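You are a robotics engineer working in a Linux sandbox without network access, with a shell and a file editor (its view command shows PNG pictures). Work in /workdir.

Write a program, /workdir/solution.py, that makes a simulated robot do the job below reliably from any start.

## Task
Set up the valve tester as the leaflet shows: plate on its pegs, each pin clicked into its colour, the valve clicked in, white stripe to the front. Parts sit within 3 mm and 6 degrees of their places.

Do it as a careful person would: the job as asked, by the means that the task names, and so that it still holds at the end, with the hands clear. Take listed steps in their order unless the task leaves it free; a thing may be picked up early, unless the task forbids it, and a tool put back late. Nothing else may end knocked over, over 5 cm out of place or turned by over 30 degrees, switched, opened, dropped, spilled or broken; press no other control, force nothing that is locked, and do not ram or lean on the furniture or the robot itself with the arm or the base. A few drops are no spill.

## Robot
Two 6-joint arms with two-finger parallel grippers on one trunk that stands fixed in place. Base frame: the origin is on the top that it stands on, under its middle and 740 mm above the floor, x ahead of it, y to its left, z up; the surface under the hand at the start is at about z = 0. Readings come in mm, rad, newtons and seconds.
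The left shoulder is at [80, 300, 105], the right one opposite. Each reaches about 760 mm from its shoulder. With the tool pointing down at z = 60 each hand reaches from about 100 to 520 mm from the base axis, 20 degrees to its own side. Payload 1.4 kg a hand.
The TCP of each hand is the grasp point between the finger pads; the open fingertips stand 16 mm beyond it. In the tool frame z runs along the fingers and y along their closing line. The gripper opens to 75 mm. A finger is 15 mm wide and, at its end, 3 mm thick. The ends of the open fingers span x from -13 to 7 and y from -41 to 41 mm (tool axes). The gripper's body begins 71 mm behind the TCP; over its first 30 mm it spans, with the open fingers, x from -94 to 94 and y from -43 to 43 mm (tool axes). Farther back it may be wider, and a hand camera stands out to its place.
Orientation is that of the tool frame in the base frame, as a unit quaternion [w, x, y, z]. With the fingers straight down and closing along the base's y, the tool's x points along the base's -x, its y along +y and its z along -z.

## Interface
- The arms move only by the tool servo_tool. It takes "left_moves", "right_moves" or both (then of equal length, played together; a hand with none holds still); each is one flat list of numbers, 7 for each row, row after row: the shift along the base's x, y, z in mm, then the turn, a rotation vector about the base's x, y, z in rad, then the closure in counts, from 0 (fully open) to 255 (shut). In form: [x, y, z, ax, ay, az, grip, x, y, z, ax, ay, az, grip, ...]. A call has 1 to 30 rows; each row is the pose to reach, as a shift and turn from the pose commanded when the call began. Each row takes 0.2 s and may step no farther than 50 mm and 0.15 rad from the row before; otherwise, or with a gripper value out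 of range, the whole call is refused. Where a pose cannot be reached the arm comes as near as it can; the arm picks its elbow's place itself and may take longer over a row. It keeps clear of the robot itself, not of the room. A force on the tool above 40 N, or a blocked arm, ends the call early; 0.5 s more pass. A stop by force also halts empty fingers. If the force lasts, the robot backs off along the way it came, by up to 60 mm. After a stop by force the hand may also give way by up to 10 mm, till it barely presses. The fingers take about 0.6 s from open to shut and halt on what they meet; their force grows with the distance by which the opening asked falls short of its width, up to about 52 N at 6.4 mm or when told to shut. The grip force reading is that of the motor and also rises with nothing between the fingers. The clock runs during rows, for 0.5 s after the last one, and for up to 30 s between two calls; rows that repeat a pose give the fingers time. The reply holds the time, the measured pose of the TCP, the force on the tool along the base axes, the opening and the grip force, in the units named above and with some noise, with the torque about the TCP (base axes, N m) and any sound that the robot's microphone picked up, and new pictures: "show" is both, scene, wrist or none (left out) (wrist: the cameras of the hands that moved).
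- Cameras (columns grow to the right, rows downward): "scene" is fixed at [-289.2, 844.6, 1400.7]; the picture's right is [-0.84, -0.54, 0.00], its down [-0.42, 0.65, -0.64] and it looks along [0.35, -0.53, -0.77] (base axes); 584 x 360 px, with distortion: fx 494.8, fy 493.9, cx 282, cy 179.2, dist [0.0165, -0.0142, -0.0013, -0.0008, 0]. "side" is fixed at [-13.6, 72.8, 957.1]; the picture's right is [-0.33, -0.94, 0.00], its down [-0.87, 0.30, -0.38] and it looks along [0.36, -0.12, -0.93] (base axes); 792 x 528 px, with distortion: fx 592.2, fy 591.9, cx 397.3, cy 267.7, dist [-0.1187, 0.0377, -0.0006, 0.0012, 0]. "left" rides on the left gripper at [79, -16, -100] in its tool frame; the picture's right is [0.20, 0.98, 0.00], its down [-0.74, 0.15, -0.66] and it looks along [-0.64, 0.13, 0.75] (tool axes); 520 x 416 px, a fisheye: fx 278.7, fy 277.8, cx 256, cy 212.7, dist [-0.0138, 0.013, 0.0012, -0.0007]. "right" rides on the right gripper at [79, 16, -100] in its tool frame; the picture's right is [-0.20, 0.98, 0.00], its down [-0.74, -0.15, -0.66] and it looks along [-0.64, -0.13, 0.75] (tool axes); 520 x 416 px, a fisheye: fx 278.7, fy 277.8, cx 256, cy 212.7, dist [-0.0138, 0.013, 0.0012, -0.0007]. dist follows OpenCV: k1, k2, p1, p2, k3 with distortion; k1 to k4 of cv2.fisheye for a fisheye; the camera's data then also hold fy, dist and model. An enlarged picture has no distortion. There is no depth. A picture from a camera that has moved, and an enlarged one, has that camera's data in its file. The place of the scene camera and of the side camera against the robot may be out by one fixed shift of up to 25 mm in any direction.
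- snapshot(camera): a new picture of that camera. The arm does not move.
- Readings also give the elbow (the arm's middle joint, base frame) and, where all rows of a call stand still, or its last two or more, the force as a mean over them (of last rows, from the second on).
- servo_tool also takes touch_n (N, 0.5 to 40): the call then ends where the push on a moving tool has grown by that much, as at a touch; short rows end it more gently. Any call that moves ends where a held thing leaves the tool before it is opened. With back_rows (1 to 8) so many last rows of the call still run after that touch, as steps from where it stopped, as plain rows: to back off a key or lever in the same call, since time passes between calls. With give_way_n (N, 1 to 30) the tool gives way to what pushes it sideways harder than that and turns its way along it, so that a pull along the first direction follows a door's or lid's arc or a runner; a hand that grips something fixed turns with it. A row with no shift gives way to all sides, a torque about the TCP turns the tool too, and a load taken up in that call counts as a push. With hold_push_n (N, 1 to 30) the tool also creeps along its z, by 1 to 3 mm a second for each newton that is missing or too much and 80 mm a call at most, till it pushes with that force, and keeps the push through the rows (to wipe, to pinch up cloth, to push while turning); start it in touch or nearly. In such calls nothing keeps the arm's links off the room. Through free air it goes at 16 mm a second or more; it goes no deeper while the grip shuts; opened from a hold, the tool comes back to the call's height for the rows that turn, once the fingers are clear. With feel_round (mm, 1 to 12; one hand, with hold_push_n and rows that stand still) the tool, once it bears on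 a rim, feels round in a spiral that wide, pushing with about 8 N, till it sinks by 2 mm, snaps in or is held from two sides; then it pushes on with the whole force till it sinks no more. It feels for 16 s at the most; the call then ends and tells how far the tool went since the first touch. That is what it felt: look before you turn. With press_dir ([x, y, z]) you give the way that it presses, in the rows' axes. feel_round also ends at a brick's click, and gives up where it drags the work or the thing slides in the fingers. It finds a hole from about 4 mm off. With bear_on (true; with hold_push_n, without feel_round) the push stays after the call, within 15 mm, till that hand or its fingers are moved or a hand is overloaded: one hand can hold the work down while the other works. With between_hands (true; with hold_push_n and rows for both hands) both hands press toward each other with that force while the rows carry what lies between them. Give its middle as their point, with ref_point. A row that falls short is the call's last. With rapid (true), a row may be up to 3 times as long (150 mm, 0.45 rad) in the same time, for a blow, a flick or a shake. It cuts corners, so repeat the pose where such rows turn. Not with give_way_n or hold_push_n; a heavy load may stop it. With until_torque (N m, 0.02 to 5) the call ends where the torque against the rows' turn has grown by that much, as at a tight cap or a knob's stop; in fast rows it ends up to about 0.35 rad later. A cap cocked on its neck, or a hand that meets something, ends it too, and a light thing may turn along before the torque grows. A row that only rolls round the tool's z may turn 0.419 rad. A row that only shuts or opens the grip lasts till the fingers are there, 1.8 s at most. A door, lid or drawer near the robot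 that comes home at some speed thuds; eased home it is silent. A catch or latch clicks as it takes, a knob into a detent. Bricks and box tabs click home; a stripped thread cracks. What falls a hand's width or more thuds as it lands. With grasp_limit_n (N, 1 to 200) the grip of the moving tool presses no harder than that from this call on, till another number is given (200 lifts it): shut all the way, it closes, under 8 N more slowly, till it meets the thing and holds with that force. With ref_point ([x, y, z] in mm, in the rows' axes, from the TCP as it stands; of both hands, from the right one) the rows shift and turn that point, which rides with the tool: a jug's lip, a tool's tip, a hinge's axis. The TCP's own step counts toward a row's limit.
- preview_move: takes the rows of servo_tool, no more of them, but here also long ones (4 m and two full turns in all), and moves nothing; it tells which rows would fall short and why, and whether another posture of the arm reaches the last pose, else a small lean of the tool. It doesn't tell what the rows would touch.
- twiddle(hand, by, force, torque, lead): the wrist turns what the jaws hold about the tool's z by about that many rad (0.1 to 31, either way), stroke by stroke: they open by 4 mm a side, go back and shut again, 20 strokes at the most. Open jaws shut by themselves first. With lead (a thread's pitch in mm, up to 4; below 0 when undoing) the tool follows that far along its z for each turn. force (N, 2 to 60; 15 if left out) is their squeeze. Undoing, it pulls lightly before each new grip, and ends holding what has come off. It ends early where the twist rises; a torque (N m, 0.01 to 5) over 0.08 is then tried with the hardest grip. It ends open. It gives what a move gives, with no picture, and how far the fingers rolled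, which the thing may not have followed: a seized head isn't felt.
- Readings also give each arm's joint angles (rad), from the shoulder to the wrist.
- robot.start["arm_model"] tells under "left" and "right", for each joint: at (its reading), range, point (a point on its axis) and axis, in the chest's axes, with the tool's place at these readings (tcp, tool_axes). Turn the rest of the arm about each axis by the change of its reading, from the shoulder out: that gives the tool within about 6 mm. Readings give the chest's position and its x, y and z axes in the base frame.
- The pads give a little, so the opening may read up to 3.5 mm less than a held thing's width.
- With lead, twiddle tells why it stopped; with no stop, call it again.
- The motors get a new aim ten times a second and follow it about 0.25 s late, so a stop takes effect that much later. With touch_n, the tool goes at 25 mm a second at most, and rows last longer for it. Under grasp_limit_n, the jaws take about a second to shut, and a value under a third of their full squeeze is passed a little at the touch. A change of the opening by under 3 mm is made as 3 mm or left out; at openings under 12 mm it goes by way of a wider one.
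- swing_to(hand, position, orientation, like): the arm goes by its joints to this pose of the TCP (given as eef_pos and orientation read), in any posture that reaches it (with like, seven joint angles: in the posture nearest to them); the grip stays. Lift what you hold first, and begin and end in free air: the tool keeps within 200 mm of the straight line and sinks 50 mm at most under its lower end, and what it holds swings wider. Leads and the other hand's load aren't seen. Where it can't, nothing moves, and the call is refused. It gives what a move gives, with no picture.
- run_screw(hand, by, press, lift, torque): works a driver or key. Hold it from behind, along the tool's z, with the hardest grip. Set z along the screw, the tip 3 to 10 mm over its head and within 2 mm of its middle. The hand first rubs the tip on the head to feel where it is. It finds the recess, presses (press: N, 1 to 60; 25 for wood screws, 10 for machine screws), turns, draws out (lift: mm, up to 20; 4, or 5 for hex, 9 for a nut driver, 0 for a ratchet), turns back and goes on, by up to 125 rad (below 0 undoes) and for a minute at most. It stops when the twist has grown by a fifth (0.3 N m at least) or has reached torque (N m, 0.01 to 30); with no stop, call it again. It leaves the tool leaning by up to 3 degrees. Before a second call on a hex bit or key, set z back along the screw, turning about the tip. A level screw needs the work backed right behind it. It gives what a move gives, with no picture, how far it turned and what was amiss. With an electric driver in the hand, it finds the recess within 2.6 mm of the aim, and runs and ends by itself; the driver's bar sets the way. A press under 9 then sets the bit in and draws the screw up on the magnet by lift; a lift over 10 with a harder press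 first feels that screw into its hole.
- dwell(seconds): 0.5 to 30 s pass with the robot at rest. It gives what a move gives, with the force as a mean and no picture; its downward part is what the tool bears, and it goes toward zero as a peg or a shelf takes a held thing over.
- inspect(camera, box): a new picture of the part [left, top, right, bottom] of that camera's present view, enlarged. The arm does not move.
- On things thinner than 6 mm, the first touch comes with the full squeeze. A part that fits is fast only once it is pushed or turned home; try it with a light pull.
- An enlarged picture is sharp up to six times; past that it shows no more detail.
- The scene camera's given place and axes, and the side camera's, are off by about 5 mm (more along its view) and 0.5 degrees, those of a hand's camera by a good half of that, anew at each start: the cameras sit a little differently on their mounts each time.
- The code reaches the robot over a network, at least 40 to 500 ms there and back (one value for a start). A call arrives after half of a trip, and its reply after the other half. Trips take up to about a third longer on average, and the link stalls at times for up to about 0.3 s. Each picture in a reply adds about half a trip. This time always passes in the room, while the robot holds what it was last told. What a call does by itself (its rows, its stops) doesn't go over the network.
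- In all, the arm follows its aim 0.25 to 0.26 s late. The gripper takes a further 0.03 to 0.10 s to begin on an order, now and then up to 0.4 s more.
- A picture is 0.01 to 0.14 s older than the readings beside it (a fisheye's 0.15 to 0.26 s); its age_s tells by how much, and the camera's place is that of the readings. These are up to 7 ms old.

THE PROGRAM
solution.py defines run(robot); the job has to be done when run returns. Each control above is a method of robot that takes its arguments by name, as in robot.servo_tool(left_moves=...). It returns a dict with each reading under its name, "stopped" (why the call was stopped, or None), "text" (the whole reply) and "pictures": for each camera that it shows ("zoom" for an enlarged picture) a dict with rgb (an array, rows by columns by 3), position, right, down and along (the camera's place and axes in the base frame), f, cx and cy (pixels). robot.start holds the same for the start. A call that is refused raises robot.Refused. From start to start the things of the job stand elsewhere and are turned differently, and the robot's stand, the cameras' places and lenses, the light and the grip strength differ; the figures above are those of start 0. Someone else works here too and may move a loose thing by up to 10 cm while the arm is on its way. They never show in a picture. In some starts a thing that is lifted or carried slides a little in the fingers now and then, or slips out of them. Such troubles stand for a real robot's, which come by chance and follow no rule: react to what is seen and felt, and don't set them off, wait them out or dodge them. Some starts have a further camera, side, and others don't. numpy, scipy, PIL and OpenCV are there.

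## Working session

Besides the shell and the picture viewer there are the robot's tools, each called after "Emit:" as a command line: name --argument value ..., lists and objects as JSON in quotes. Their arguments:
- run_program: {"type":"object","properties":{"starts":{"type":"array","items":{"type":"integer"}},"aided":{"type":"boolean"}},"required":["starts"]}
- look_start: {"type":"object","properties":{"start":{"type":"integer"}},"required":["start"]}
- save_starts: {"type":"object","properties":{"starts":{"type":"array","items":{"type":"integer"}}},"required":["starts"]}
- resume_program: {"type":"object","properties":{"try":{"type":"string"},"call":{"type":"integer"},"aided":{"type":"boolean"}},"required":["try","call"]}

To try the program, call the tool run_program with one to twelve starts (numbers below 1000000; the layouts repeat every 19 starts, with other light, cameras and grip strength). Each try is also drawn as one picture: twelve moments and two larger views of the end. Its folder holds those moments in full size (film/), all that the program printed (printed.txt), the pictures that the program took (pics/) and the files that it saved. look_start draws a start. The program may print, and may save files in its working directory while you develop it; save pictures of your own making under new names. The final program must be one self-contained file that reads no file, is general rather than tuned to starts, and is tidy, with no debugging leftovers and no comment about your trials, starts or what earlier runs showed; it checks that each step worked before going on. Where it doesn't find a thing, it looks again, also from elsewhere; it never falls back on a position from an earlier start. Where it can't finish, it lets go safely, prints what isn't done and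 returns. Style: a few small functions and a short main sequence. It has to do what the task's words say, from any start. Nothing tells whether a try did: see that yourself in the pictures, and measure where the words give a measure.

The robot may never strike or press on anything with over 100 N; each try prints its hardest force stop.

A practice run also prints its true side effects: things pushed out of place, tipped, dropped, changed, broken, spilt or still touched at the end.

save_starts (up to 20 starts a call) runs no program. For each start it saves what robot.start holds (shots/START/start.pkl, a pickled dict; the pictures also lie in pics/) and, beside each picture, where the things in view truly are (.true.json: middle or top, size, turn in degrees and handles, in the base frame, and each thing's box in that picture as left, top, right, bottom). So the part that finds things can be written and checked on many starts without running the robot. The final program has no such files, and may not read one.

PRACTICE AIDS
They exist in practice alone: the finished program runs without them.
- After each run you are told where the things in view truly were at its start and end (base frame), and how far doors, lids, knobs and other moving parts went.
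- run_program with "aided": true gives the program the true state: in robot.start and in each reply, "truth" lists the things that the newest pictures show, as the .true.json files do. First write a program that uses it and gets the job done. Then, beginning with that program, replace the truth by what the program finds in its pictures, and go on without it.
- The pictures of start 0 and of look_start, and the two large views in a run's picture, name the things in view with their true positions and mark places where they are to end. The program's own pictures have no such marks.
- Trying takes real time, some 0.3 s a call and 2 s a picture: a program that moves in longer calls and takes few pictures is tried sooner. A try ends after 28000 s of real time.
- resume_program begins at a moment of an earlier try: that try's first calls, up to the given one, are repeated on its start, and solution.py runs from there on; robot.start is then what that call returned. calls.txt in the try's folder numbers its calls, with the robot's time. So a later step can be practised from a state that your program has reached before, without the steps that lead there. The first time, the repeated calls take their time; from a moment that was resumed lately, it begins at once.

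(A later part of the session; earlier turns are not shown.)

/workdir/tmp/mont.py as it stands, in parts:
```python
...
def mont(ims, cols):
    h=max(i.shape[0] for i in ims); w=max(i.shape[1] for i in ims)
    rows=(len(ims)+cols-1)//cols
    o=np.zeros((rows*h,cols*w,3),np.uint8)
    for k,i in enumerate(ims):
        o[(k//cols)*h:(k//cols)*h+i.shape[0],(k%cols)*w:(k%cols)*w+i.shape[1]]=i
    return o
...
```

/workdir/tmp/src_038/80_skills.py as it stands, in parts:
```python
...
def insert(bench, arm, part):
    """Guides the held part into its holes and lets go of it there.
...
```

View /workdir/runs/039_start282/film.png

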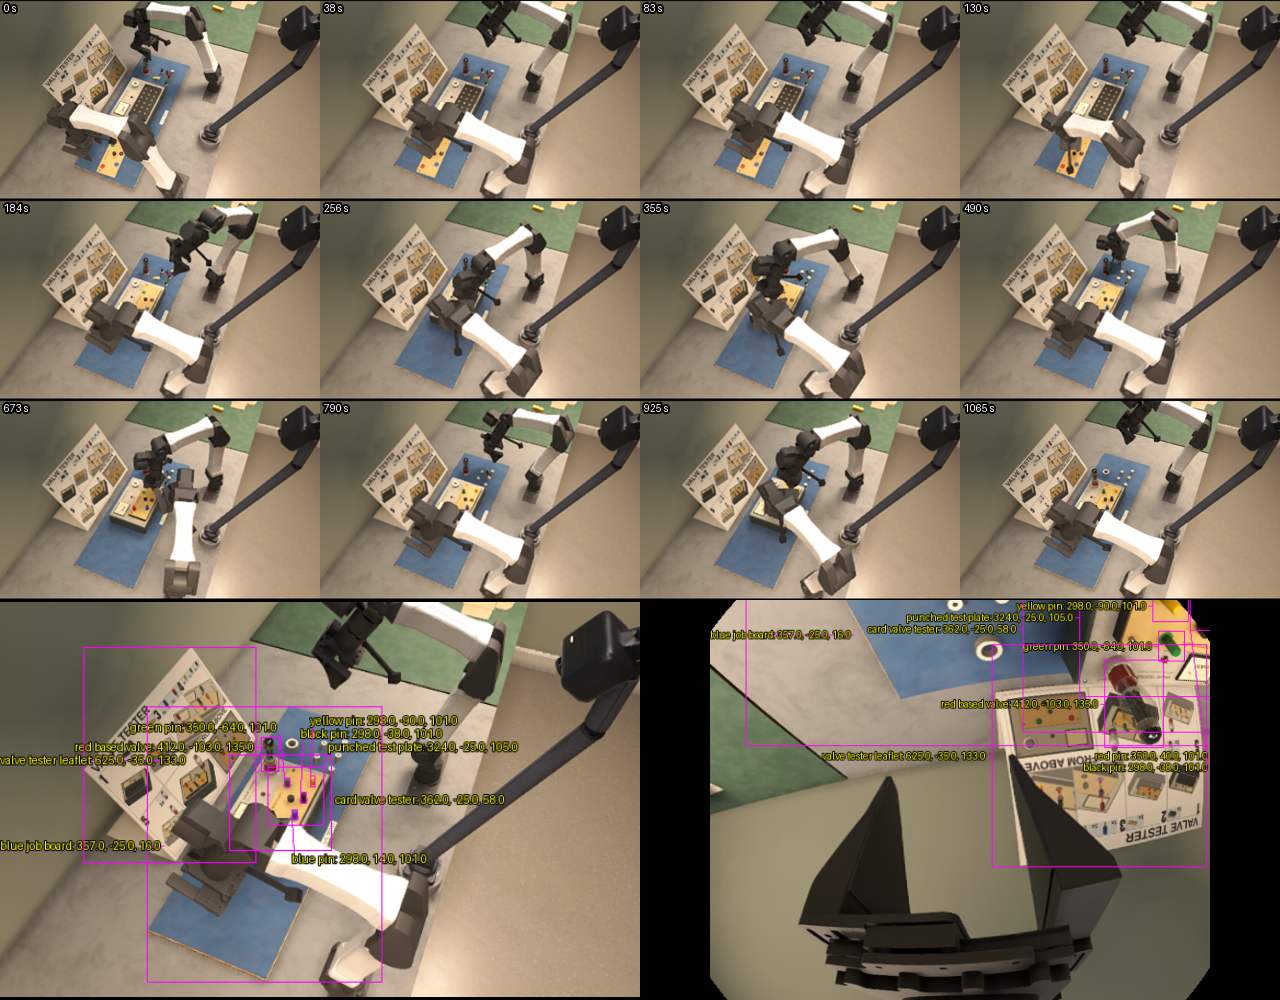

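```bash
cd /workdir && cp solution.py tmp/final_039.py && ls runs/039_start282 && ls runs/039_start282/pics | wc -l && head -5 runs/039_start282/calls.txt | cut -c1-250; grep -c . runs/039_start282/calls.txt; grep -il "thud\|pop" runs/039_start*/calls.txt
```

```text
calls.txt
film
film.png
pics
printed.txt
solution.py
332
1 1.3 s servo_tool
2 4.4 s servo_tool
3 4.6 s inspect
4 6.1 s servo_tool
5 9.2 s servo_tool
645
```

```bash
cd /workdir && ls runs/039_start282/pics | grep -v json | tr '\n' ' ' | cut -c1-3000; cat runs/039_start282/printed.txt; cat tmp/mont.py; ls runs/039_start282/film
```

```text
000_left.png 000_right.png 000_scene.png 000_side.png 003_zoom.png 007_zoom.png 010_zoom.png 012_zoom.png 015_zoom.png 017_zoom.png 020_zoom.png 022_zoom.png 025_zoom.png 029_zoom.png 032_zoom.png 034_zoom.png 037_zoom.png 039_zoom.png 042_zoom.png 046_zoom.png 049_zoom.png 053_zoom.png 056_zoom.png 060_zoom.png 062_zoom.png 069_zoom.png 071_zoom.png 080_zoom.png 085_zoom.png 088_zoom.png 093_zoom.png 101_zoom.png 105_zoom.png 109_zoom.png 112_zoom.png 124_zoom.png 128_zoom.png 137_zoom.png 140_zoom.png 145_zoom.png 146_zoom.png 147_zoom.png 148_zoom.png 152_zoom.png 153_zoom.png 172_zoom.png 173_zoom.png 177_zoom.png 180_zoom.png 206_zoom.png 208_zoom.png 217_zoom.png 221_zoom.png 224_zoom.png 225_zoom.png 229_zoom.png 230_zoom.png 239_zoom.png 240_zoom.png 243_zoom.png 244_zoom.png 248_zoom.png 249_zoom.png 267_zoom.png 268_zoom.png 273_zoom.png 275_zoom.png 281_zoom.png 283_zoom.png 294_zoom.png 297_zoom.png 304_zoom.png 307_zoom.png 337_zoom.png 339_zoom.png 344_zoom.png 346_zoom.png 357_zoom.png 360_zoom.png 363_zoom.png 364_zoom.png 367_zoom.png 368_zoom.png 371_zoom.png 372_zoom.png 375_zoom.png 376_zoom.png 379_zoom.png 380_zoom.png 387_zoom.png 388_zoom.png 392_zoom.png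 393_zoom.png 398_zoom.png 400_zoom.png 408_zoom.png 410_zoom.png 418_zoom.png 420_zoom.png 423_zoom.png 424_zoom.png 426_zoom.png 427_zoom.png 444_zoom.png 445_zoom.png 449_zoom.png 451_zoom.png 471_zoom.png 474_zoom.png 481_zoom.png 485_zoom.png 489_zoom.png 490_zoom.png 494_zoom.png 495_zoom.png 499_zoom.png 500_zoom.png 514_zoom.png 515_zoom.png 519_zoom.png 522_zoom.png 528_zoom.png 531_zoom.png 538_zoom.png 541_zoom.png 546_zoom.png 547_zoom.png 550_zoom.png 551_zoom.png 554_zoom.png 555_zoom.png 566_zoom.png 567_zoom.png 571_zoom.png 572_zoom.png 577_zoom.png 580_zoom.png 585_zoom.png 588_zoom.png 602_zoom.png 607_zoom.png 610_zoom.png 611_zoom.png 614_zoom.png 615_zoom.png 619_zoom.png 620_zoom.png 623_zoom.png 624_zoom.png 639_zoom.png 640_zoom.png 645_zoom.png 647_zoom.png 648_zoom.png 653_zoom.png 657_zoom.png 664_zoom.png 667_zoom.png 670_zoom.png 671_zoom.png 675_zoom.png 676_zoom.png 679_zoom.png 680_zoom.png 696_zoom.png 697_zoom.png 
Setback: the yellow pin is not between the fingers.
import pickle, numpy as np, cv2, sys
def mont(ims, cols):
    h=max(i.shape[0] for i in ims); w=max(i.shape[1] for i in ims)
    rows=(len(ims)+cols-1)//cols
    o=np.zeros((rows*h,cols*w,3),np.uint8)
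    for k,i in enumerate(ims):
        o[(k//cols)*h:(k//cols)*h+i.shape[0],(k%cols)*w:(k%cols)*w+i.shape[1]]=i
    return o
if __name__=="__main__":
    D=[pickle.load(open(f'shots/{s}/start.pkl','rb')) for s in range(19)]
    cv2.imwrite('tmp/side_a.png',mont([d['pictures']['side']['rgb'][...,::-1] for d in D[1:7]],2))
    cv2.imwrite('tmp/side_b.png',mont([d['pictures']['side']['rgb'][...,::-1] for d in D[7:13]],2))
    cv2.imwrite('tmp/right_a.png',mont([d['pictures']['right']['rgb'][...,::-1] for d in D[:12]],4))
    cv2.imwrite('tmp/scene_a.png',mont([d['pictures']['scene']['rgb'][...,::-1] for d in D[1:13]],3))
00_0s.png
01_38s.png
02_83s.png
03_130s.png
04_184s.png
05_256s.png
06_355s.png
07_490s.png
08_673s.png
09_790s.png
10_925s.png
11_1065s.png
```

```bash
cd /workdir && cat > tmp/b2.py <<'E'
import sys,cv2,numpy as np
sys.path.insert(0,'tmp')
from mont import mont
d=sys.argv[1]; ims=[]
for n in sys.argv[2:]:
    im=cv2.resize(cv2.imread(f'{d}/pics/{int(n):03}_zoom.png'),(320,320),interpolation=cv2.INTER_AREA); cv2.putText(im,n,(4,18),0,.6,(0,255,255),2); ims.append(im)
cv2.imwrite('tmp/m.png',mont(ims,4))
E
python3 tmp/b2.py runs/039_start282 273 275 281 283 294 297 304 307 337 339 344 346 357 360 696 697
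```

```text
(no output)
```

View /workdir/tmp/m.png

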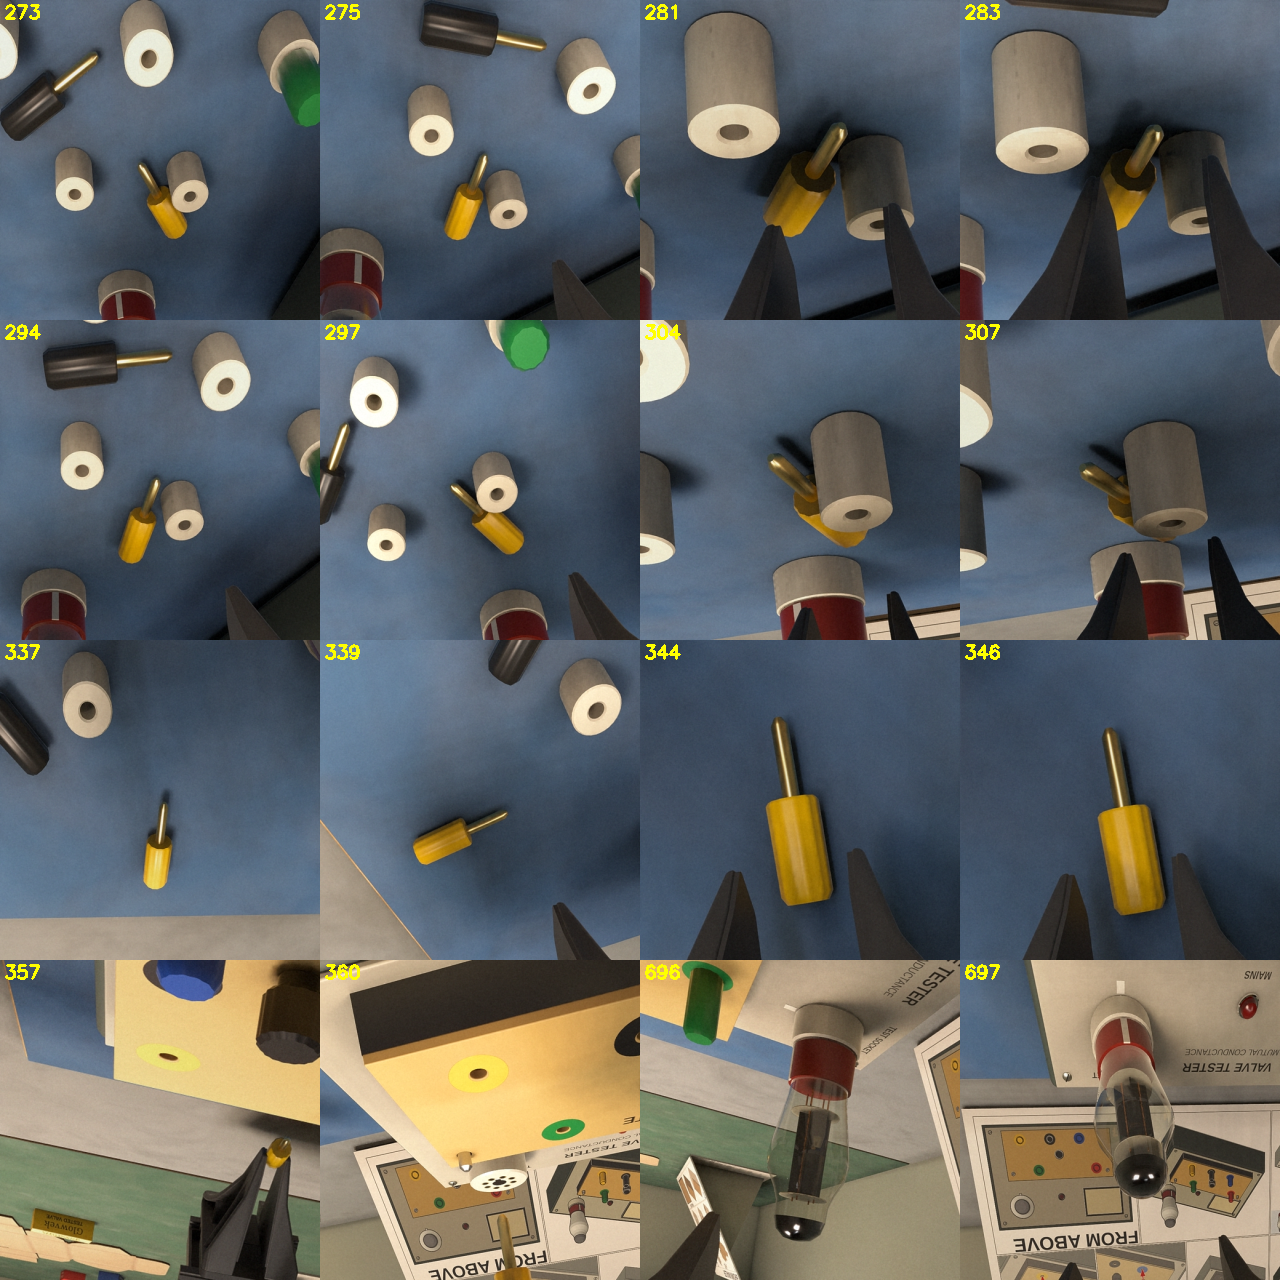

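Emit:
run_program --starts '[294,295,296,297,298,299,300,301,302,303,304,305]'

```text
start 294: the program ran to its end; ended at 916 s after 565 calls; force stops 0; side effects: none; picture: runs/040_start294/film.png
truly, at the start (base frame, mm): punched test plate middle [307.0, 187.0, 21.0], turned -86.0 degrees; red pin middle [242.0, -305.0, 34.0], turned -90.0 degrees; blue pin middle [292.0, -330.0, 34.0], turned -90.0 degrees; black pin middle [242.0, -355.0, 34.0], turned -90.0 degrees; green pin middle [257.0, -241.0, 17.0], turned 69.0 degrees; yellow pin middle [292.0, -280.0, 34.0], turned -90.0 degrees; red based valve middle [372.0, -300.0, 67.0], turned -65.0 degrees; card valve tester middle [312.0, -75.0, 58.0], turned -90.0 degrees; blue job board middle [307.0, -75.0, 16.0], turned -90.0 degrees; valve tester leaflet middle [560.0, -75.0, 133.0], turned -90.0 degrees
truly, at the end (base frame, mm): punched test plate middle [274.0, -75.0, 105.0], turned -90.0 degrees; red pin middle [300.0, -10.0, 101.0], turned -89.0 degrees; blue pin middle [248.0, -36.0, 101.0], turned -90.0 degrees; black pin middle [248.0, -88.0, 101.0], turned -90.0 degrees; green pin middle [300.0, -114.0, 101.0], turned 124.0 degrees; yellow pin middle [248.0, -140.0, 101.0], turned -89.0 degrees; red based valve middle [362.0, -153.0, 135.0], turned -90.0 degrees; card valve tester middle [312.0, -75.0, 58.0], turned -90.0 degrees; blue job board middle [307.0, -75.0, 16.0], turned -90.0 degrees; valve tester leaflet middle [560.0, -75.0, 133.0], turned -90.0 degrees

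start 295: the program ran to its end; ended at 1138 s after 665 calls; force stops 0; side effects: none; picture: runs/040_start295/film.png
truly, at the start (base frame, mm): punched test plate middle [307.0, 237.0, 21.0], turned -86.0 degrees; red pin middle [257.0, -243.0, 17.0], turned 128.0 degrees; blue pin middle [276.0, -284.0, 17.0], turned -32.0 degrees; black pin middle [242.0, -305.0, 34.0], turned -90.0 degrees; green pin middle [242.0, -205.0, 34.0], turned -90.0 degrees; yellow pin middle [292.0, -230.0, 34.0], turned -90.0 degrees; red based valve middle [372.0, -250.0, 67.0], turned -65.0 degrees; card valve tester middle [312.0, -25.0, 58.0], turned -90.0 degrees; blue job board middle [307.0, -25.0, 16.0], turned -90.0 degrees; valve tester leaflet middle [563.0, -28.0, 133.0], turned -91.0 degrees
truly, at the end (base frame, mm): punched test plate middle [274.0, -25.0, 105.0], turned -90.0 degrees; red pin middle [300.0, 40.0, 101.0], turned -147.0 degrees; blue pin middle [248.0, 14.0, 101.0], turned -95.0 degrees; black pin middle [248.0, -38.0, 101.0], turned -89.0 degrees; green pin middle [300.0, -64.0, 101.0], turned -89.0 degrees; yellow pin middle [248.0, -90.0, 101.0], turned -74.0 degrees; red based valve middle [362.0, -103.0, 135.0], turned -89.0 degrees; card valve tester middle [312.0, -25.0, 58.0], turned -90.0 degrees; blue job board middle [307.0, -25.0, 16.0], turned -90.0 degrees; valve tester leaflet middle [563.0, -28.0, 133.0], turned -91.0 degrees

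start 296: the program ran to its end; ended at 1070 s after 676 calls; force stops 0; side effects: none; picture: runs/040_start296/film.png
truly, at the start (base frame, mm): punched test plate middle [357.0, 187.0, 21.0], turned -86.0 degrees; red pin middle [292.0, -305.0, 34.0], turned -90.0 degrees; blue pin middle [342.0, -330.0, 34.0], turned -90.0 degrees; black pin middle [299.0, -336.0, 17.0], turned 33.0 degrees; green pin middle [302.0, -266.0, 17.0], turned -9.0 degrees; yellow pin middle [342.0, -280.0, 34.0], turned -90.0 degrees; red based valve middle [422.0, -300.0, 67.0], turned -63.0 degrees; card valve tester middle [362.0, -75.0, 58.0], turned -90.0 degrees; blue job board middle [357.0, -75.0, 16.0], turned -90.0 degrees; valve tester leaflet middle [614.0, -49.0, 133.0], turned -90.0 degrees
truly, at the end (base frame, mm): punched test plate middle [324.0, -75.0, 105.0], turned -90.0 degrees; red pin middle [350.0, -10.0, 101.0], turned -89.0 degrees; blue pin middle [298.0, -36.0, 101.0], turned -90.0 degrees; black pin middle [298.0, -88.0, 101.0], turned 170.0 degrees; green pin middle [350.0, -114.0, 101.0], turned 166.0 degrees; yellow pin middle [298.0, -140.0, 101.0], turned -90.0 degrees; red based valve middle [412.0, -153.0, 135.0], turned -90.0 degrees; card valve tester middle [362.0, -75.0, 58.0], turned -90.0 degrees; blue job board middle [357.0, -75.0, 16.0], turned -90.0 degrees; valve tester leaflet middle [614.0, -49.0, 133.0], turned -90.0 degrees

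start 297: the program ran to its end; ended at 945 s after 792 calls; force stops 0; side effects: none; picture: runs/040_start297/film.png
truly, at the start (base frame, mm): punched test plate middle [307.0, 287.0, 21.0], turned -86.0 degrees; red pin middle [242.0, -205.0, 34.0], turned -90.0 degrees; blue pin middle [276.0, -245.0, 17.0], turned 36.0 degrees; black pin middle [227.0, -264.0, 17.0], turned -102.0 degrees; green pin middle [242.0, -155.0, 34.0], turned -90.0 degrees; yellow pin middle [292.0, -180.0, 34.0], turned -90.0 degrees; red based valve middle [372.0, -200.0, 67.0], turned -65.0 degrees; card valve tester middle [312.0, 25.0, 58.0], turned -90.0 degrees; valve tester leaflet middle [564.0, 50.0, 133.0], turned -91.0 degrees; blue job board middle [307.0, 25.0, 16.0], turned -90.0 degrees
truly, at the end (base frame, mm): punched test plate middle [274.0, 25.0, 105.0], turned -90.0 degrees; red pin middle [300.0, 90.0, 101.0], turned -46.0 degrees; blue pin middle [248.0, 64.0, 101.0], turned -144.0 degrees; black pin middle [248.0, 12.0, 101.0], turned 116.0 degrees; green pin middle [300.0, -14.0, 101.0], turned -76.0 degrees; yellow pin middle [248.0, -40.0, 101.0], turned -76.0 degrees; red based valve middle [362.0, -53.0, 135.0], turned -90.0 degrees; card valve tester middle [312.0, 25.0, 58.0], turned -90.0 degrees; blue job board middle [307.0, 25.0, 16.0], turned -90.0 degrees; valve tester leaflet middle [564.0, 50.0, 133.0], turned -91.0 degrees
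Setback: the black pin is not between the fingers.

start 298: the program ran to its end; ended at 788 s after 539 calls; force stops 0; side effects: none; picture: runs/040_start298/film.png
truly, at the start (base frame, mm): punched test plate middle [357.0, 287.0, 21.0], turned -86.0 degrees; red pin middle [292.0, -205.0, 34.0], turned -90.0 degrees; blue pin middle [342.0, -230.0, 34.0], turned -90.0 degrees; black pin middle [282.0, -265.0, 17.0], turned -97.0 degrees; green pin middle [292.0, -155.0, 34.0], turned -90.0 degrees; yellow pin middle [342.0, -180.0, 34.0], turned -90.0 degrees; red based valve middle [422.0, -200.0, 67.0], turned -65.0 degrees; card valve tester middle [362.0, 25.0, 58.0], turned -90.0 degrees; blue job board middle [357.0, 25.0, 16.0], turned -90.0 degrees; valve tester leaflet middle [625.0, 53.0, 133.0], turned -91.0 degrees
truly, at the end (base frame, mm): punched test plate middle [324.0, 25.0, 105.0], turned -90.0 degrees; red pin middle [350.0, 90.0, 101.0], turned -74.0 degrees; blue pin middle [298.0, 64.0, 101.0], turned -59.0 degrees; black pin middle [298.0, 12.0, 101.0], turned -72.0 degrees; green pin middle [350.0, -14.0, 101.0], turned -73.0 degrees; yellow pin middle [298.0, -40.0, 101.0], turned -74.0 degrees; red based valve middle [412.0, -53.0, 135.0], turned -89.0 degrees; card valve tester middle [362.0, 25.0, 58.0], turned -90.0 degrees; blue job board middle [357.0, 25.0, 16.0], turned -90.0 degrees; valve tester leaflet middle [625.0, 53.0, 133.0], turned -91.0 degrees

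start 299: the program ran to its end; ended at 2198 s after 1028 calls; force stops 0; side effects: none; picture: runs/040_start299/film.png
truly, at the start (base frame, mm): punched test plate middle [294.0, 288.0, 21.0], turned -168.0 degrees; red pin middle [242.0, -205.0, 34.0], turned -90.0 degrees; blue pin middle [292.0, -230.0, 34.0], turned -90.0 degrees; black pin middle [259.0, -258.0, 17.0], turned 6.0 degrees; green pin middle [264.0, -140.0, 17.0], turned 21.0 degrees; yellow pin middle [292.0, -180.0, 34.0], turned -90.0 degrees; red based valve middle [372.0, -200.0, 67.0], turned -65.0 degrees; card valve tester middle [312.0, 25.0, 58.0], turned -90.0 degrees; blue job board middle [307.0, 25.0, 16.0], turned -90.0 degrees; valve tester leaflet middle [563.0, 0.0, 133.0], turned -89.0 degrees
truly, at the end (base frame, mm): punched test plate middle [274.0, 25.0, 105.0], turned -90.0 degrees; red pin middle [300.0, 90.0, 101.0], turned -91.0 degrees; blue pin middle [248.0, 64.0, 101.0], turned -91.0 degrees; black pin middle [248.0, 12.0, 101.0], turned -147.0 degrees; green pin middle [300.0, -14.0, 101.0], turned -12.0 degrees; yellow pin middle [248.0, -40.0, 101.0], turned -61.0 degrees; red based valve middle [362.0, -53.0, 135.0], turned -90.0 degrees; card valve tester middle [312.0, 25.0, 58.0], turned -90.0 degrees; blue job board middle [307.0, 25.0, 16.0], turned -90.0 degrees; valve tester leaflet middle [563.0, 0.0, 133.0], turned -89.0 degrees
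Setback: the right arm stopped: stopped in row 5 (right hand): the held thing left the tool; the commanded pose is now the measured one.
Setback: the valve is not where it was.
Setback: the valve is not to be seen.
Setback: the right camera does not make out the place of the valve.
Setback: the right camera does not make out the place of the valve.
Setback: the right camera does not make out the place of the valve.
Setback: the right camera does not make out the place of the valve.
Setback: the right camera does not make out the place of the valve.
Setback: the right camera does not make out the place of the valve.
Setback: the right camera does not make out the place of the valve.
Setback: the right camera does not make out the place of the valve.

start 300: the program ran to its end; ended at 833 s after 547 calls; force stops 0; side effects: none; picture: runs/040_start300/film.png
truly, at the start (base frame, mm): punched test plate middle [364.0, 248.0, 21.0], turned 104.0 degrees; red pin middle [292.0, -255.0, 34.0], turned -90.0 degrees; blue pin middle [342.0, -280.0, 34.0], turned -90.0 degrees; black pin middle [292.0, -305.0, 34.0], turned -90.0 degrees; green pin middle [292.0, -205.0, 34.0], turned -90.0 degrees; yellow pin middle [341.0, -215.0, 17.0], turned 145.0 degrees; red based valve middle [422.0, -250.0, 67.0], turned -65.0 degrees; card valve tester middle [362.0, -25.0, 58.0], turned -90.0 degrees; blue job board middle [357.0, -25.0, 16.0], turned -90.0 degrees; valve tester leaflet middle [619.0, -9.0, 133.0], turned -92.0 degrees
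truly, at the end (base frame, mm): punched test plate middle [324.0, -25.0, 105.0], turned -90.0 degrees; red pin middle [350.0, 40.0, 101.0], turned -92.0 degrees; blue pin middle [298.0, 14.0, 101.0], turned -77.0 degrees; black pin middle [298.0, -38.0, 101.0], turned -92.0 degrees; green pin middle [350.0, -64.0, 101.0], turned -92.0 degrees; yellow pin middle [298.0, -90.0, 101.0], turned 142.0 degrees; red based valve middle [412.0, -103.0, 135.0], turned -89.0 degrees; card valve tester middle [362.0, -25.0, 58.0], turned -90.0 degrees; blue job board middle [357.0, -25.0, 16.0], turned -90.0 degrees; valve tester leaflet middle [619.0, -9.0, 133.0], turned -92.0 degrees

start 301: the program ran to its end; ended at 892 s after 598 calls; force stops 0; side effects: none; picture: runs/040_start301/film.png
truly, at the start (base frame, mm): punched test plate middle [357.0, 237.0, 21.0], turned -86.0 degrees; red pin middle [292.0, -255.0, 34.0], turned -90.0 degrees; blue pin middle [342.0, -280.0, 34.0], turned -90.0 degrees; black pin middle [310.0, -288.0, 17.0], turned 37.0 degrees; green pin middle [292.0, -205.0, 34.0], turned -90.0 degrees; yellow pin middle [354.0, -240.0, 17.0], turned 124.0 degrees; red based valve middle [422.0, -250.0, 67.0], turned -65.0 degrees; card valve tester middle [362.0, -25.0, 58.0], turned -90.0 degrees; blue job board middle [357.0, -25.0, 16.0], turned -90.0 degrees; valve tester leaflet middle [625.0, -35.0, 133.0], turned -90.0 degrees
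truly, at the end (base frame, mm): punched test plate middle [324.0, -25.0, 105.0], turned -90.0 degrees; red pin middle [350.0, 40.0, 101.0], turned -90.0 degrees; blue pin middle [298.0, 14.0, 101.0], turned -76.0 degrees; black pin middle [298.0, -38.0, 101.0], turned 78.0 degrees; green pin middle [350.0, -64.0, 101.0], turned -91.0 degrees; yellow pin middle [298.0, -90.0, 101.0], turned 169.0 degrees; red based valve middle [412.0, -103.0, 135.0], turned -89.0 degrees; card valve tester middle [362.0, -25.0, 58.0], turned -90.0 degrees; blue job board middle [357.0, -25.0, 16.0], turned -90.0 degrees; valve tester leaflet middle [625.0, -35.0, 133.0], turned -90.0 degrees

start 302: the program ran to its end; ended at 1049 s after 685 calls; force stops 0; side effects: none; picture: runs/040_start302/film.png
truly, at the start (base frame, mm): punched test plate middle [357.0, 337.0, 21.0], turned -86.0 degrees; red pin middle [292.0, -155.0, 34.0], turned -90.0 degrees; blue pin middle [324.0, -168.0, 17.0], turned 20.0 degrees; black pin middle [292.0, -205.0, 34.0], turned -90.0 degrees; green pin middle [276.0, -120.0, 17.0], turned 10.0 degrees; yellow pin middle [342.0, -130.0, 34.0], turned -90.0 degrees; red based valve middle [422.0, -150.0, 67.0], turned -65.0 degrees; card valve tester middle [362.0, 75.0, 58.0], turned -90.0 degrees; blue job board middle [357.0, 75.0, 16.0], turned -90.0 degrees; valve tester leaflet middle [623.0, 90.0, 133.0], turned -91.0 degrees
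truly, at the end (base frame, mm): punched test plate middle [324.0, 76.0, 105.0], turned -90.0 degrees; red pin middle [350.0, 140.0, 101.0], turned -46.0 degrees; blue pin middle [298.0, 114.0, 101.0], turned -173.0 degrees; black pin middle [298.0, 62.0, 101.0], turned -61.0 degrees; green pin middle [350.0, 36.0, 101.0], turned -174.0 degrees; yellow pin middle [298.0, 10.0, 101.0], turned -76.0 degrees; red based valve middle [412.0, -3.0, 135.0], turned -89.0 degrees; card valve tester middle [362.0, 75.0, 58.0], turned -90.0 degrees; blue job board middle [357.0, 75.0, 16.0], turned -90.0 degrees; valve tester leaflet middle [623.0, 90.0, 133.0], turned -91.0 degrees

start 303: the program ran to its end; ended at 898 s after 573 calls; force stops 0; side effects: none; picture: runs/040_start303/film.png
truly, at the start (base frame, mm): punched test plate middle [307.0, 237.0, 21.0], turned -86.0 degrees; red pin middle [242.0, -255.0, 34.0], turned -90.0 degrees; blue pin middle [292.0, -280.0, 34.0], turned -90.0 degrees; black pin middle [242.0, -305.0, 34.0], turned -90.0 degrees; green pin middle [242.0, -205.0, 34.0], turned -90.0 degrees; yellow pin middle [282.0, -216.0, 17.0], turned 168.0 degrees; red based valve middle [372.0, -250.0, 67.0], turned -65.0 degrees; card valve tester middle [312.0, -25.0, 58.0], turned -90.0 degrees; blue job board middle [307.0, -25.0, 16.0], turned -90.0 degrees; valve tester leaflet middle [564.0, -22.0, 133.0], turned -91.0 degrees
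truly, at the end (base frame, mm): punched test plate middle [274.0, -25.0, 105.0], turned -90.0 degrees; red pin middle [300.0, 40.0, 101.0], turned -91.0 degrees; blue pin middle [248.0, 14.0, 101.0], turned -91.0 degrees; black pin middle [248.0, -38.0, 101.0], turned -120.0 degrees; green pin middle [300.0, -64.0, 101.0], turned -92.0 degrees; yellow pin middle [248.0, -90.0, 101.0], turned 162.0 degrees; red based valve middle [362.0, -103.0, 135.0], turned -90.0 degrees; card valve tester middle [312.0, -25.0, 58.0], turned -90.0 degrees; blue job board middle [307.0, -25.0, 16.0], turned -90.0 degrees; valve tester leaflet middle [564.0, -22.0, 133.0], turned -91.0 degrees

start 304: the program ran to its end; ended at 1068 s after 634 calls; force stops 0; side effects: none; picture: runs/040_start304/film.png
truly, at the start (base frame, mm): punched test plate middle [353.0, 255.0, 21.0], turned -70.0 degrees; red pin middle [283.0, -239.0, 17.0], turned 102.0 degrees; blue pin middle [342.0, -280.0, 34.0], turned -90.0 degrees; black pin middle [292.0, -305.0, 34.0], turned -90.0 degrees; green pin middle [278.0, -204.0, 17.0], turned 35.0 degrees; yellow pin middle [342.0, -230.0, 34.0], turned -90.0 degrees; red based valve middle [422.0, -250.0, 67.0], turned -65.0 degrees; card valve tester middle [362.0, -25.0, 58.0], turned -90.0 degrees; blue job board middle [357.0, -25.0, 16.0], turned -90.0 degrees; valve tester leaflet middle [619.0, 1.0, 133.0], turned -92.0 degrees
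truly, at the end (base frame, mm): punched test plate middle [324.0, -25.0, 105.0], turned -90.0 degrees; red pin middle [350.0, 40.0, 101.0], turned 102.0 degrees; blue pin middle [298.0, 14.0, 101.0], turned -74.0 degrees; black pin middle [298.0, -38.0, 101.0], turned -119.0 degrees; green pin middle [350.0, -64.0, 101.0], turned -125.0 degrees; yellow pin middle [298.0, -90.0, 101.0], turned -90.0 degrees; red based valve middle [412.0, -103.0, 135.0], turned -89.0 degrees; card valve tester middle [362.0, -25.0, 58.0], turned -90.0 degrees; blue job board middle [357.0, -25.0, 16.0], turned -90.0 degrees

start 305: the program ran to its end; ended at 1267 s after 957 calls; force stops 0; side effects: none; picture: runs/040_start305/film.png
truly, at the start (base frame, mm): punched test plate middle [346.0, 301.0, 21.0], turned 148.0 degrees; red pin middle [292.0, -205.0, 34.0], turned -90.0 degrees; blue pin middle [325.0, -223.0, 17.0], turned 4.0 degrees; black pin middle [292.0, -255.0, 34.0], turned -90.0 degrees; green pin middle [283.0, -134.0, 17.0], turned -2.0 degrees; yellow pin middle [321.0, -179.0, 17.0], turned -95.0 degrees; red based valve middle [422.0, -200.0, 67.0], turned -65.0 degrees; card valve tester middle [362.0, 25.0, 58.0], turned -90.0 degrees; blue job board middle [357.0, 25.0, 16.0], turned -90.0 degrees; valve tester leaflet middle [627.0, 41.0, 133.0], turned -90.0 degrees
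truly, at the end (base frame, mm): punched test plate middle [325.0, 26.0, 105.0], turned -90.0 degrees; red pin middle [351.0, 90.0, 101.0], turned -46.0 degrees; blue pin middle [299.0, 64.0, 101.0], turned 132.0 degrees; black pin middle [299.0, 12.0, 101.0], turned -91.0 degrees; green pin middle [351.0, -14.0, 101.0], turned 34.0 degrees; yellow pin middle [299.0, -40.0, 101.0], turned -170.0 degrees; red based valve middle [413.0, -53.0, 135.0], turned -90.0 degrees; card valve tester middle [363.0, 25.0, 58.0], turned -90.0 degrees; blue job board middle [358.0, 25.0, 16.0], turned -90.0 degrees; valve tester leaflet middle [627.0, 41.0, 133.0], turned -90.0 degrees
```

View /workdir/runs/040_start299/film.png

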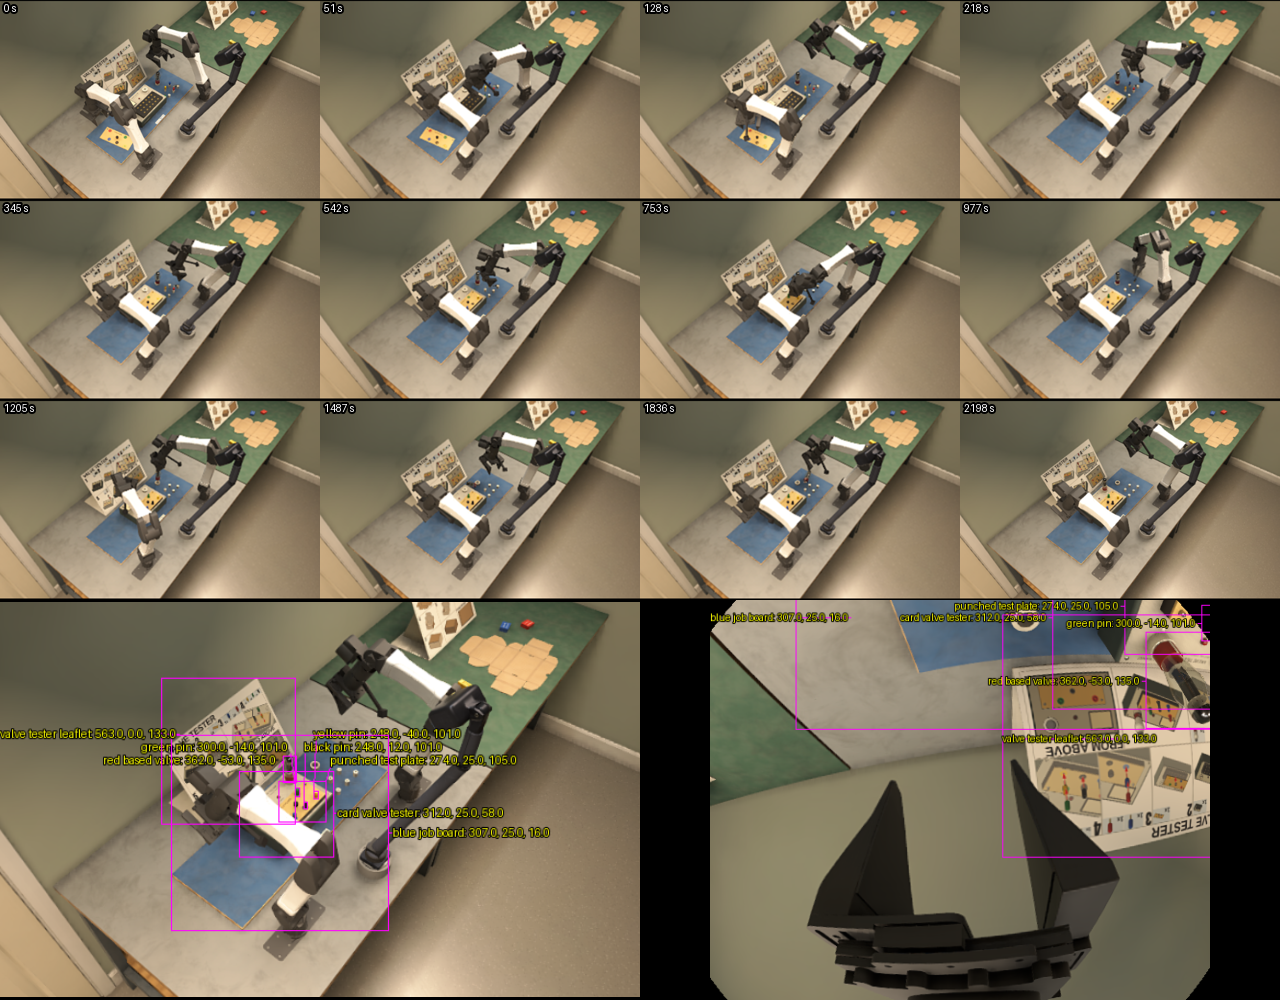

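```bash
cd /workdir; ls runs/040_start299/pics | grep -v json | sed 's/_zoom.png//' | tr '\n' ' ' | cut -c300-3000; echo; cat runs/040_start299/pics/$(ls runs/040_start299/pics | grep json | tail -1); sed -n '560,1028p' runs/040_start299/calls.txt | awk '{printf "%s:%d%s ", $1, $2, substr($4,1,1)}' | cut -c1-5000
```

```text
 121 142 147 156 160 163 164 166 167 187 188 193 195 220 226 233 237 240 241 244 245 263 264 269 271 287 290 298 301 305 306 308 309 325 326 330 333 335 337 339 342 348 351 381 383 390 393 401 404 409 410 413 414 425 426 430 431 437 439 445 448 455 458 461 462 464 465 482 483 487 490 512 515 544 546 555 557 569 572 575 576 578 579 582 583 587 588 600 601 605 606 610 612 634 636 643 646 649 650 653 654 670 671 675 677 678 682 685 695 702 704 716 720 728 731 733 735 737 739 742 744 747 749 752 754 756 758 761 763 765 767 769 771 776 778 781 783 786 788 791 793 795 798 800 802 808 811 835 837 843 846 853 855 860 864 880 882 890 892 900 903 908 910 915 917 932 935 943 948 955 958 964 967 974 977 992 994 

{"position": [271.4, -384.0, 233.9], "right": [-0.7358, 0.6703, 0.0963], "down": [0.2908, 0.1844, 0.9389], "along": [0.6115, 0.7189, -0.3305], "f": 542.8, "cx": 227.9, "cy": 562.3, "age_s": 0.217}560:1073i 561:1079p 562:1079p 563:1080p 564:1080p 565:1080p 566:1081p 567:1081p 568:1082p 569:1082p 570:1082p 571:1083p 572:1083p 573:1084p 574:1084p 575:1084p 576:1085p 577:1087s 578:1092s 579:1094s 580:1096s 581:1096i 582:1098s 583:1098i 584:1100s 585:1102s 586:1104s 587:1106s 588:1113s 589:1115s 590:1115i 591:1118s 592:1119s 593:1120i 594:1123s 595:1124s 596:1125i 597:1125i 598:1127s 599:1129s 600:1129i 601:1130i 602:1132s 603:1133s 604:1135s 605:1136s 606:1138s 607:1140s 608:1140p 609:1142s 610:1143p 611:1145s 612:1147s 613:1149s 614:1151s 615:1153s 616:1154i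 617:1154i 618:1156s 619:1161s 620:1166s 621:1167i 622:1172s 623:1173i 624:1179i 625:1181s 626:1184s 627:1185s 628:1186i 629:1188s 630:1189s 631:1190i 632:1192s 633:1194s 634:1195s 635:1197s 636:1199s 637:1200s 638:1205s 639:1207s 640:1207i 641:1212s 642:1214s 643:1218s 644:1221s 645:1223s 646:1225s 647:1226i 648:1230s 649:1231i 650:1238s 651:1241s 652:1242s 653:1244s 654:1245s 655:1248s 656:1249s 657:1252s 658:1253s 659:1254s 660:1256s 661:1256i 662:1258s 663:1259s 664:1261s 665:1261i 666:1264s 667:1265s 668:1267s 669:1270s 670:1274s 671:1276s 672:1277i 673:1284s 674:1285s 675:1286i 676:1295s 677:1296i 678:1299s 679:1300i 680:1310s 681:1310i 682:1316s 683:1316i 684:1323s 685:1327s 686:1328i 687:1330s 688:1331i 689:1339s 690:1340i 691:1343s 692:1343i 693:1350s 694:1354s 695:1355i 696:1359s 697:1359i 698:1366s 699:1366i 700:1373s 701:1373i 702:1377s 703:1382s 704:1382i 705:1387s 706:1387i 707:1392s 708:1393i 709:1398s 710:1398i 711:1403s 712:1404i 713:1410s 714:1410i 715:1414s 716:1415s 717:1419s 718:1420i 719:1424s 720:1424i 721:1434s 722:1438s 723:1438i 724:1442s 725:1442i 726:1450s 727:1454s 728:1454i 729:1458s 730:1459i 731:1464s 732:1469s 733:1469i 734:1474s 735:1475i 736:1480s 737:1481i 738:1487s 739:1487i 740:1495s 741:1495i 742:1501s 743:1501i 744:1508s 745:1510s 746:1512s 747:1514s 748:1515s 749:1516i 750:1518s 751:1519s 752:1519i 753:1521s 754:1523s 755:1526s 756:1529s 757:1530s 758:1533s 759:1539s 760:1542s 761:1544s 762:1545s 763:1547s 764:1548s 765:1549s 766:1551s 767:1552s 768:1554s 769:1556s 770:1558s 771:1560s 772:1562s 773:1567s 774:1568s 775:1569i 776:1574s 777:1575i 778:1581s 779:1587s 780:1589s 781:1591s 782:1592s 783:1593i 784:1595s 785:1596s 786:1596i 787:1598s 788:1600s 789:1603s 790:1606s 791:1607s 792:1613s 793:1614i 794:1620s 795:1621i 796:1624s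 797:1630s 798:1636s 799:1641s 800:1642i 801:1648s 802:1649s 803:1650i 804:1653s 805:1658s 806:1663s 807:1665s 808:1667s 809:1668s 810:1670s 811:1671s 812:1673s 813:1675s 814:1677s 815:1679s 816:1683s 817:1686s 818:1688s 819:1689i 820:1694s 821:1695i 822:1700s 823:1704s 824:1705s 825:1707s 826:1708s 827:1711s 828:1713s 829:1713i 830:1715s 831:1715i 832:1717s 833:1719s 834:1720s 835:1724s 836:1726s 837:1728s 838:1733s 839:1733i 840:1740s 841:1741i 842:1744s 843:1749s 844:1754s 845:1759s 846:1760i 847:1766s 848:1767i 849:1770s 850:1775s 851:1780s 852:1786s 853:1786i 854:1792s 855:1793i 856:1797s 857:1802s 858:1808s 859:1810s 860:1811s 861:1813s 862:1814s 863:1816s 864:1818s 865:1820s 866:1822s 867:1826s 868:1829s 869:1831s 870:1831i 871:1836s 872:1836i 873:1845s 874:1849s 875:1850s 876:1852s 877:1854s 878:1856s 879:1858s 880:1858i 881:1860s 882:1863s 883:1864s 884:1866s 885:1866i 886:1868s 887:1870s 888:1872s 889:1875s 890:1876s 891:1882s 892:1882i 893:1891s 894:1893s 895:1893i 896:1897s 897:1902s 898:1909s 899:1911s 900:1916s 901:1916i 902:1924s 903:1926s 904:1927i 905:1930s 906:1934s 907:1941s 908:1943s 909:1949s 910:1949i 911:1957s 912:1960s 913:1960i 914:1964s 915:1969s 916:1975s 917:1977s 918:1978s 919:1980s 920:1981s 921:1982s 922:1984s 923:1986s 924:1988s 925:1990s 926:1994s 927:1996s 928:1997i 929:2002s 930:2002i 931:2009s 932:2016s 933:2017s 934:2019s 935:2020s 936:2021i 937:2023s 938:2024s 939:2024i 940:2027s 941:2028s 942:2031s 943:2032s 944:2035s 945:2037s 946:2039s 947:2044s 948:2045i 949:2051s 950:2051i 951:2055s 952:2056s 953:2058s 954:2058i 955:2059i 956:2062s 957:2063s 958:2064i 959:2064i 960:2067s 961:2069s 962:2070s 963:2072s 964:2072i 965:2073i 966:2076s 967:2078s 968:2080s 969:2081i 970:2081i 971:2087s 972:2089s 973:2092s 974:2093i 975:2097s 976:2098i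 977:2103i 978:2108s 979:2109i 980:2111s 981:2113s 982:2115s 983:2116s 984:2119s 985:2120s 986:2123s 987:2124s 988:2124i 989:2127s 990:2127i 991:2129s 992:2130s 993:2132s 994:2135s 995:2136s 996:2141s 997:2142i 998:2146s 999:2149s 1000:2150i 1001:2154s 1002:2155s 1003:2157s 1004:2157i 1005:2158i 1006:2161s 1007:2161i 1008:2162i 1009:2165s 1010:2167s 1011:2167p 1012:2169s 1013:2170p 1014:2171s 1015:2172p 1016:2174s 1017:2174p 1018:2176s 1019:2176p 1020:2178s 1021:2181s 1022:2183s 1023:2185s 1024:2187s 1025:2188i 1026:2188i 1027:2194s 1028:2198s 
```

```bash
cd /workdir && ls runs/040_start299/pics | grep zoom.png | sed 's/_zoom.png//' | sort -n | tail -75 | tr '\n' ' '; python3 tmp/b2.py runs/040_start299 675 677 678 682 685 695 702 704 716 720 728 731 733 735 737 739; cp tmp/m.png tmp/m1.png; python3 tmp/b2.py runs/040_start299 742 744 747 749 752 754 756 758 761 763 765 767 769 771 776 778; cp tmp/m.png tmp/m2.png
```

```text
763 765 767 769 771 776 778 781 783 786 788 791 793 795 798 800 802 808 811 835 837 843 846 853 855 860 864 880 882 890 892 900 903 908 910 915 917 932 935 943 948 955 958 964 967 974 977 992 994 1000 1003 1013 1015 1019 1020 1023 1024 1029 1030 1034 1035 1039 1041 1042 1044 1053 1055 1062 1066 1070 1071 1073 1074 1091 1092 
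```

View /workdir/tmp/m1.png

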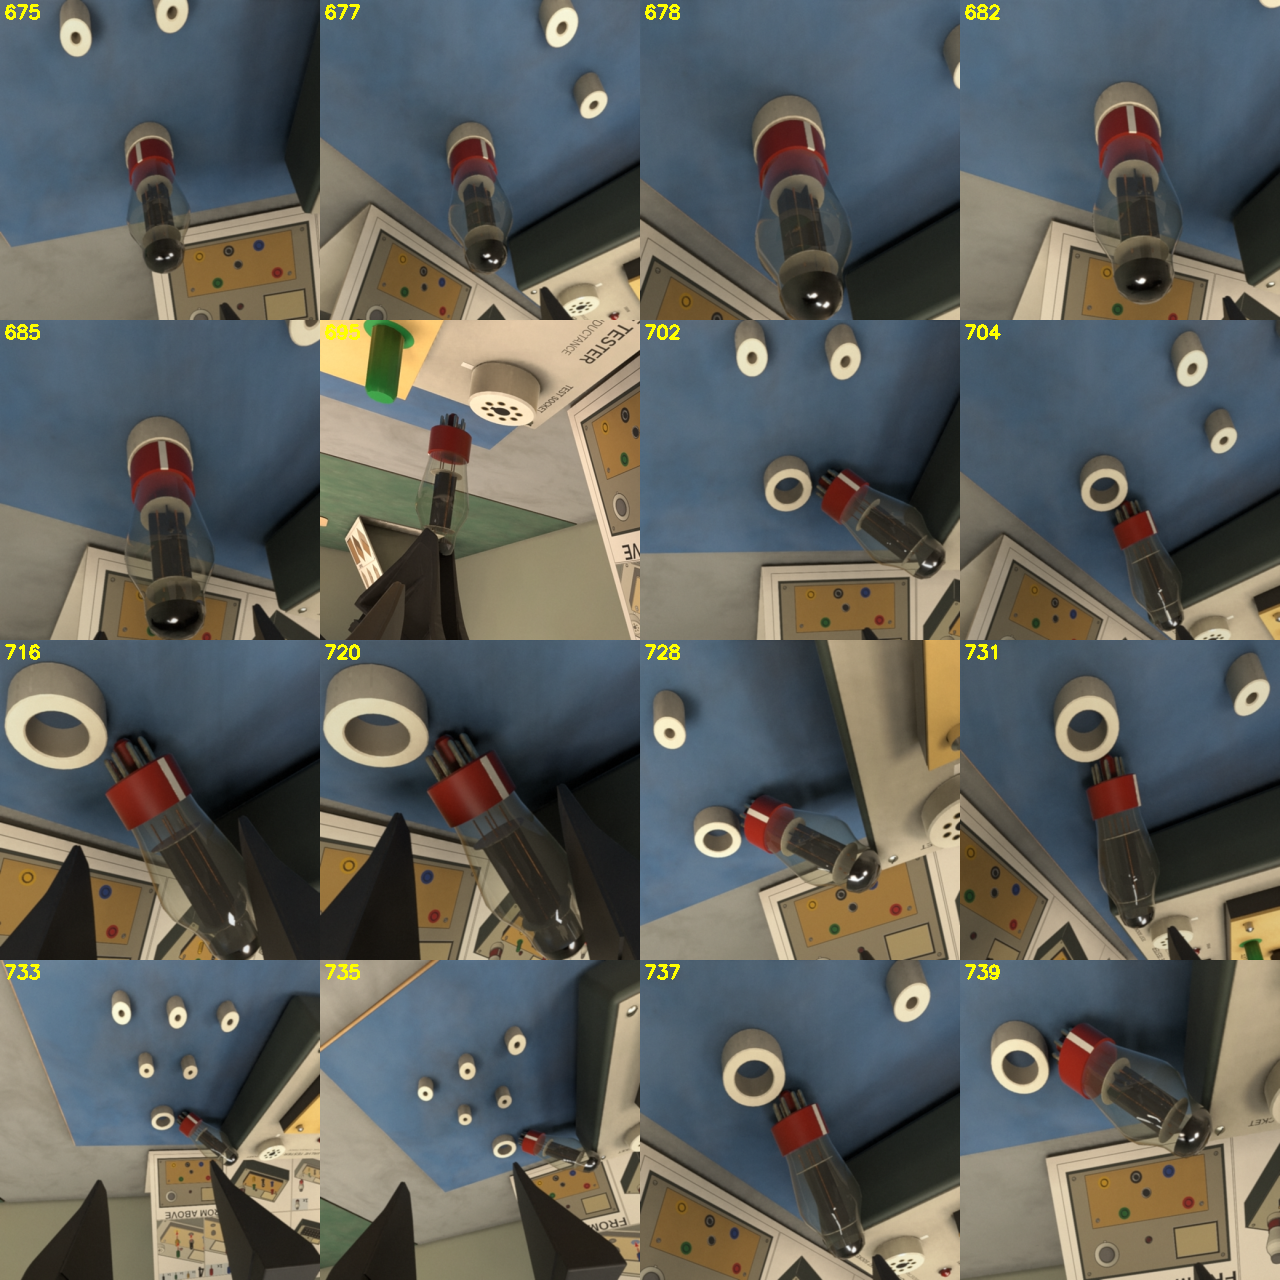

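```bash
cd /workdir && python3 tmp/b2.py runs/040_start299 798 800 802 808 811 835 837 843 846 853 855 860 864 880 882 890 892 900 903 908; cp tmp/m.png tmp/m1.png; python3 tmp/b2.py runs/040_start299 910 915 917 932 935 943 948 955 958 964 967 974 977 992 994 1000 1003 1013 1015 1019; cp tmp/m.png tmp/m2.png
```

```text
(no output)
```

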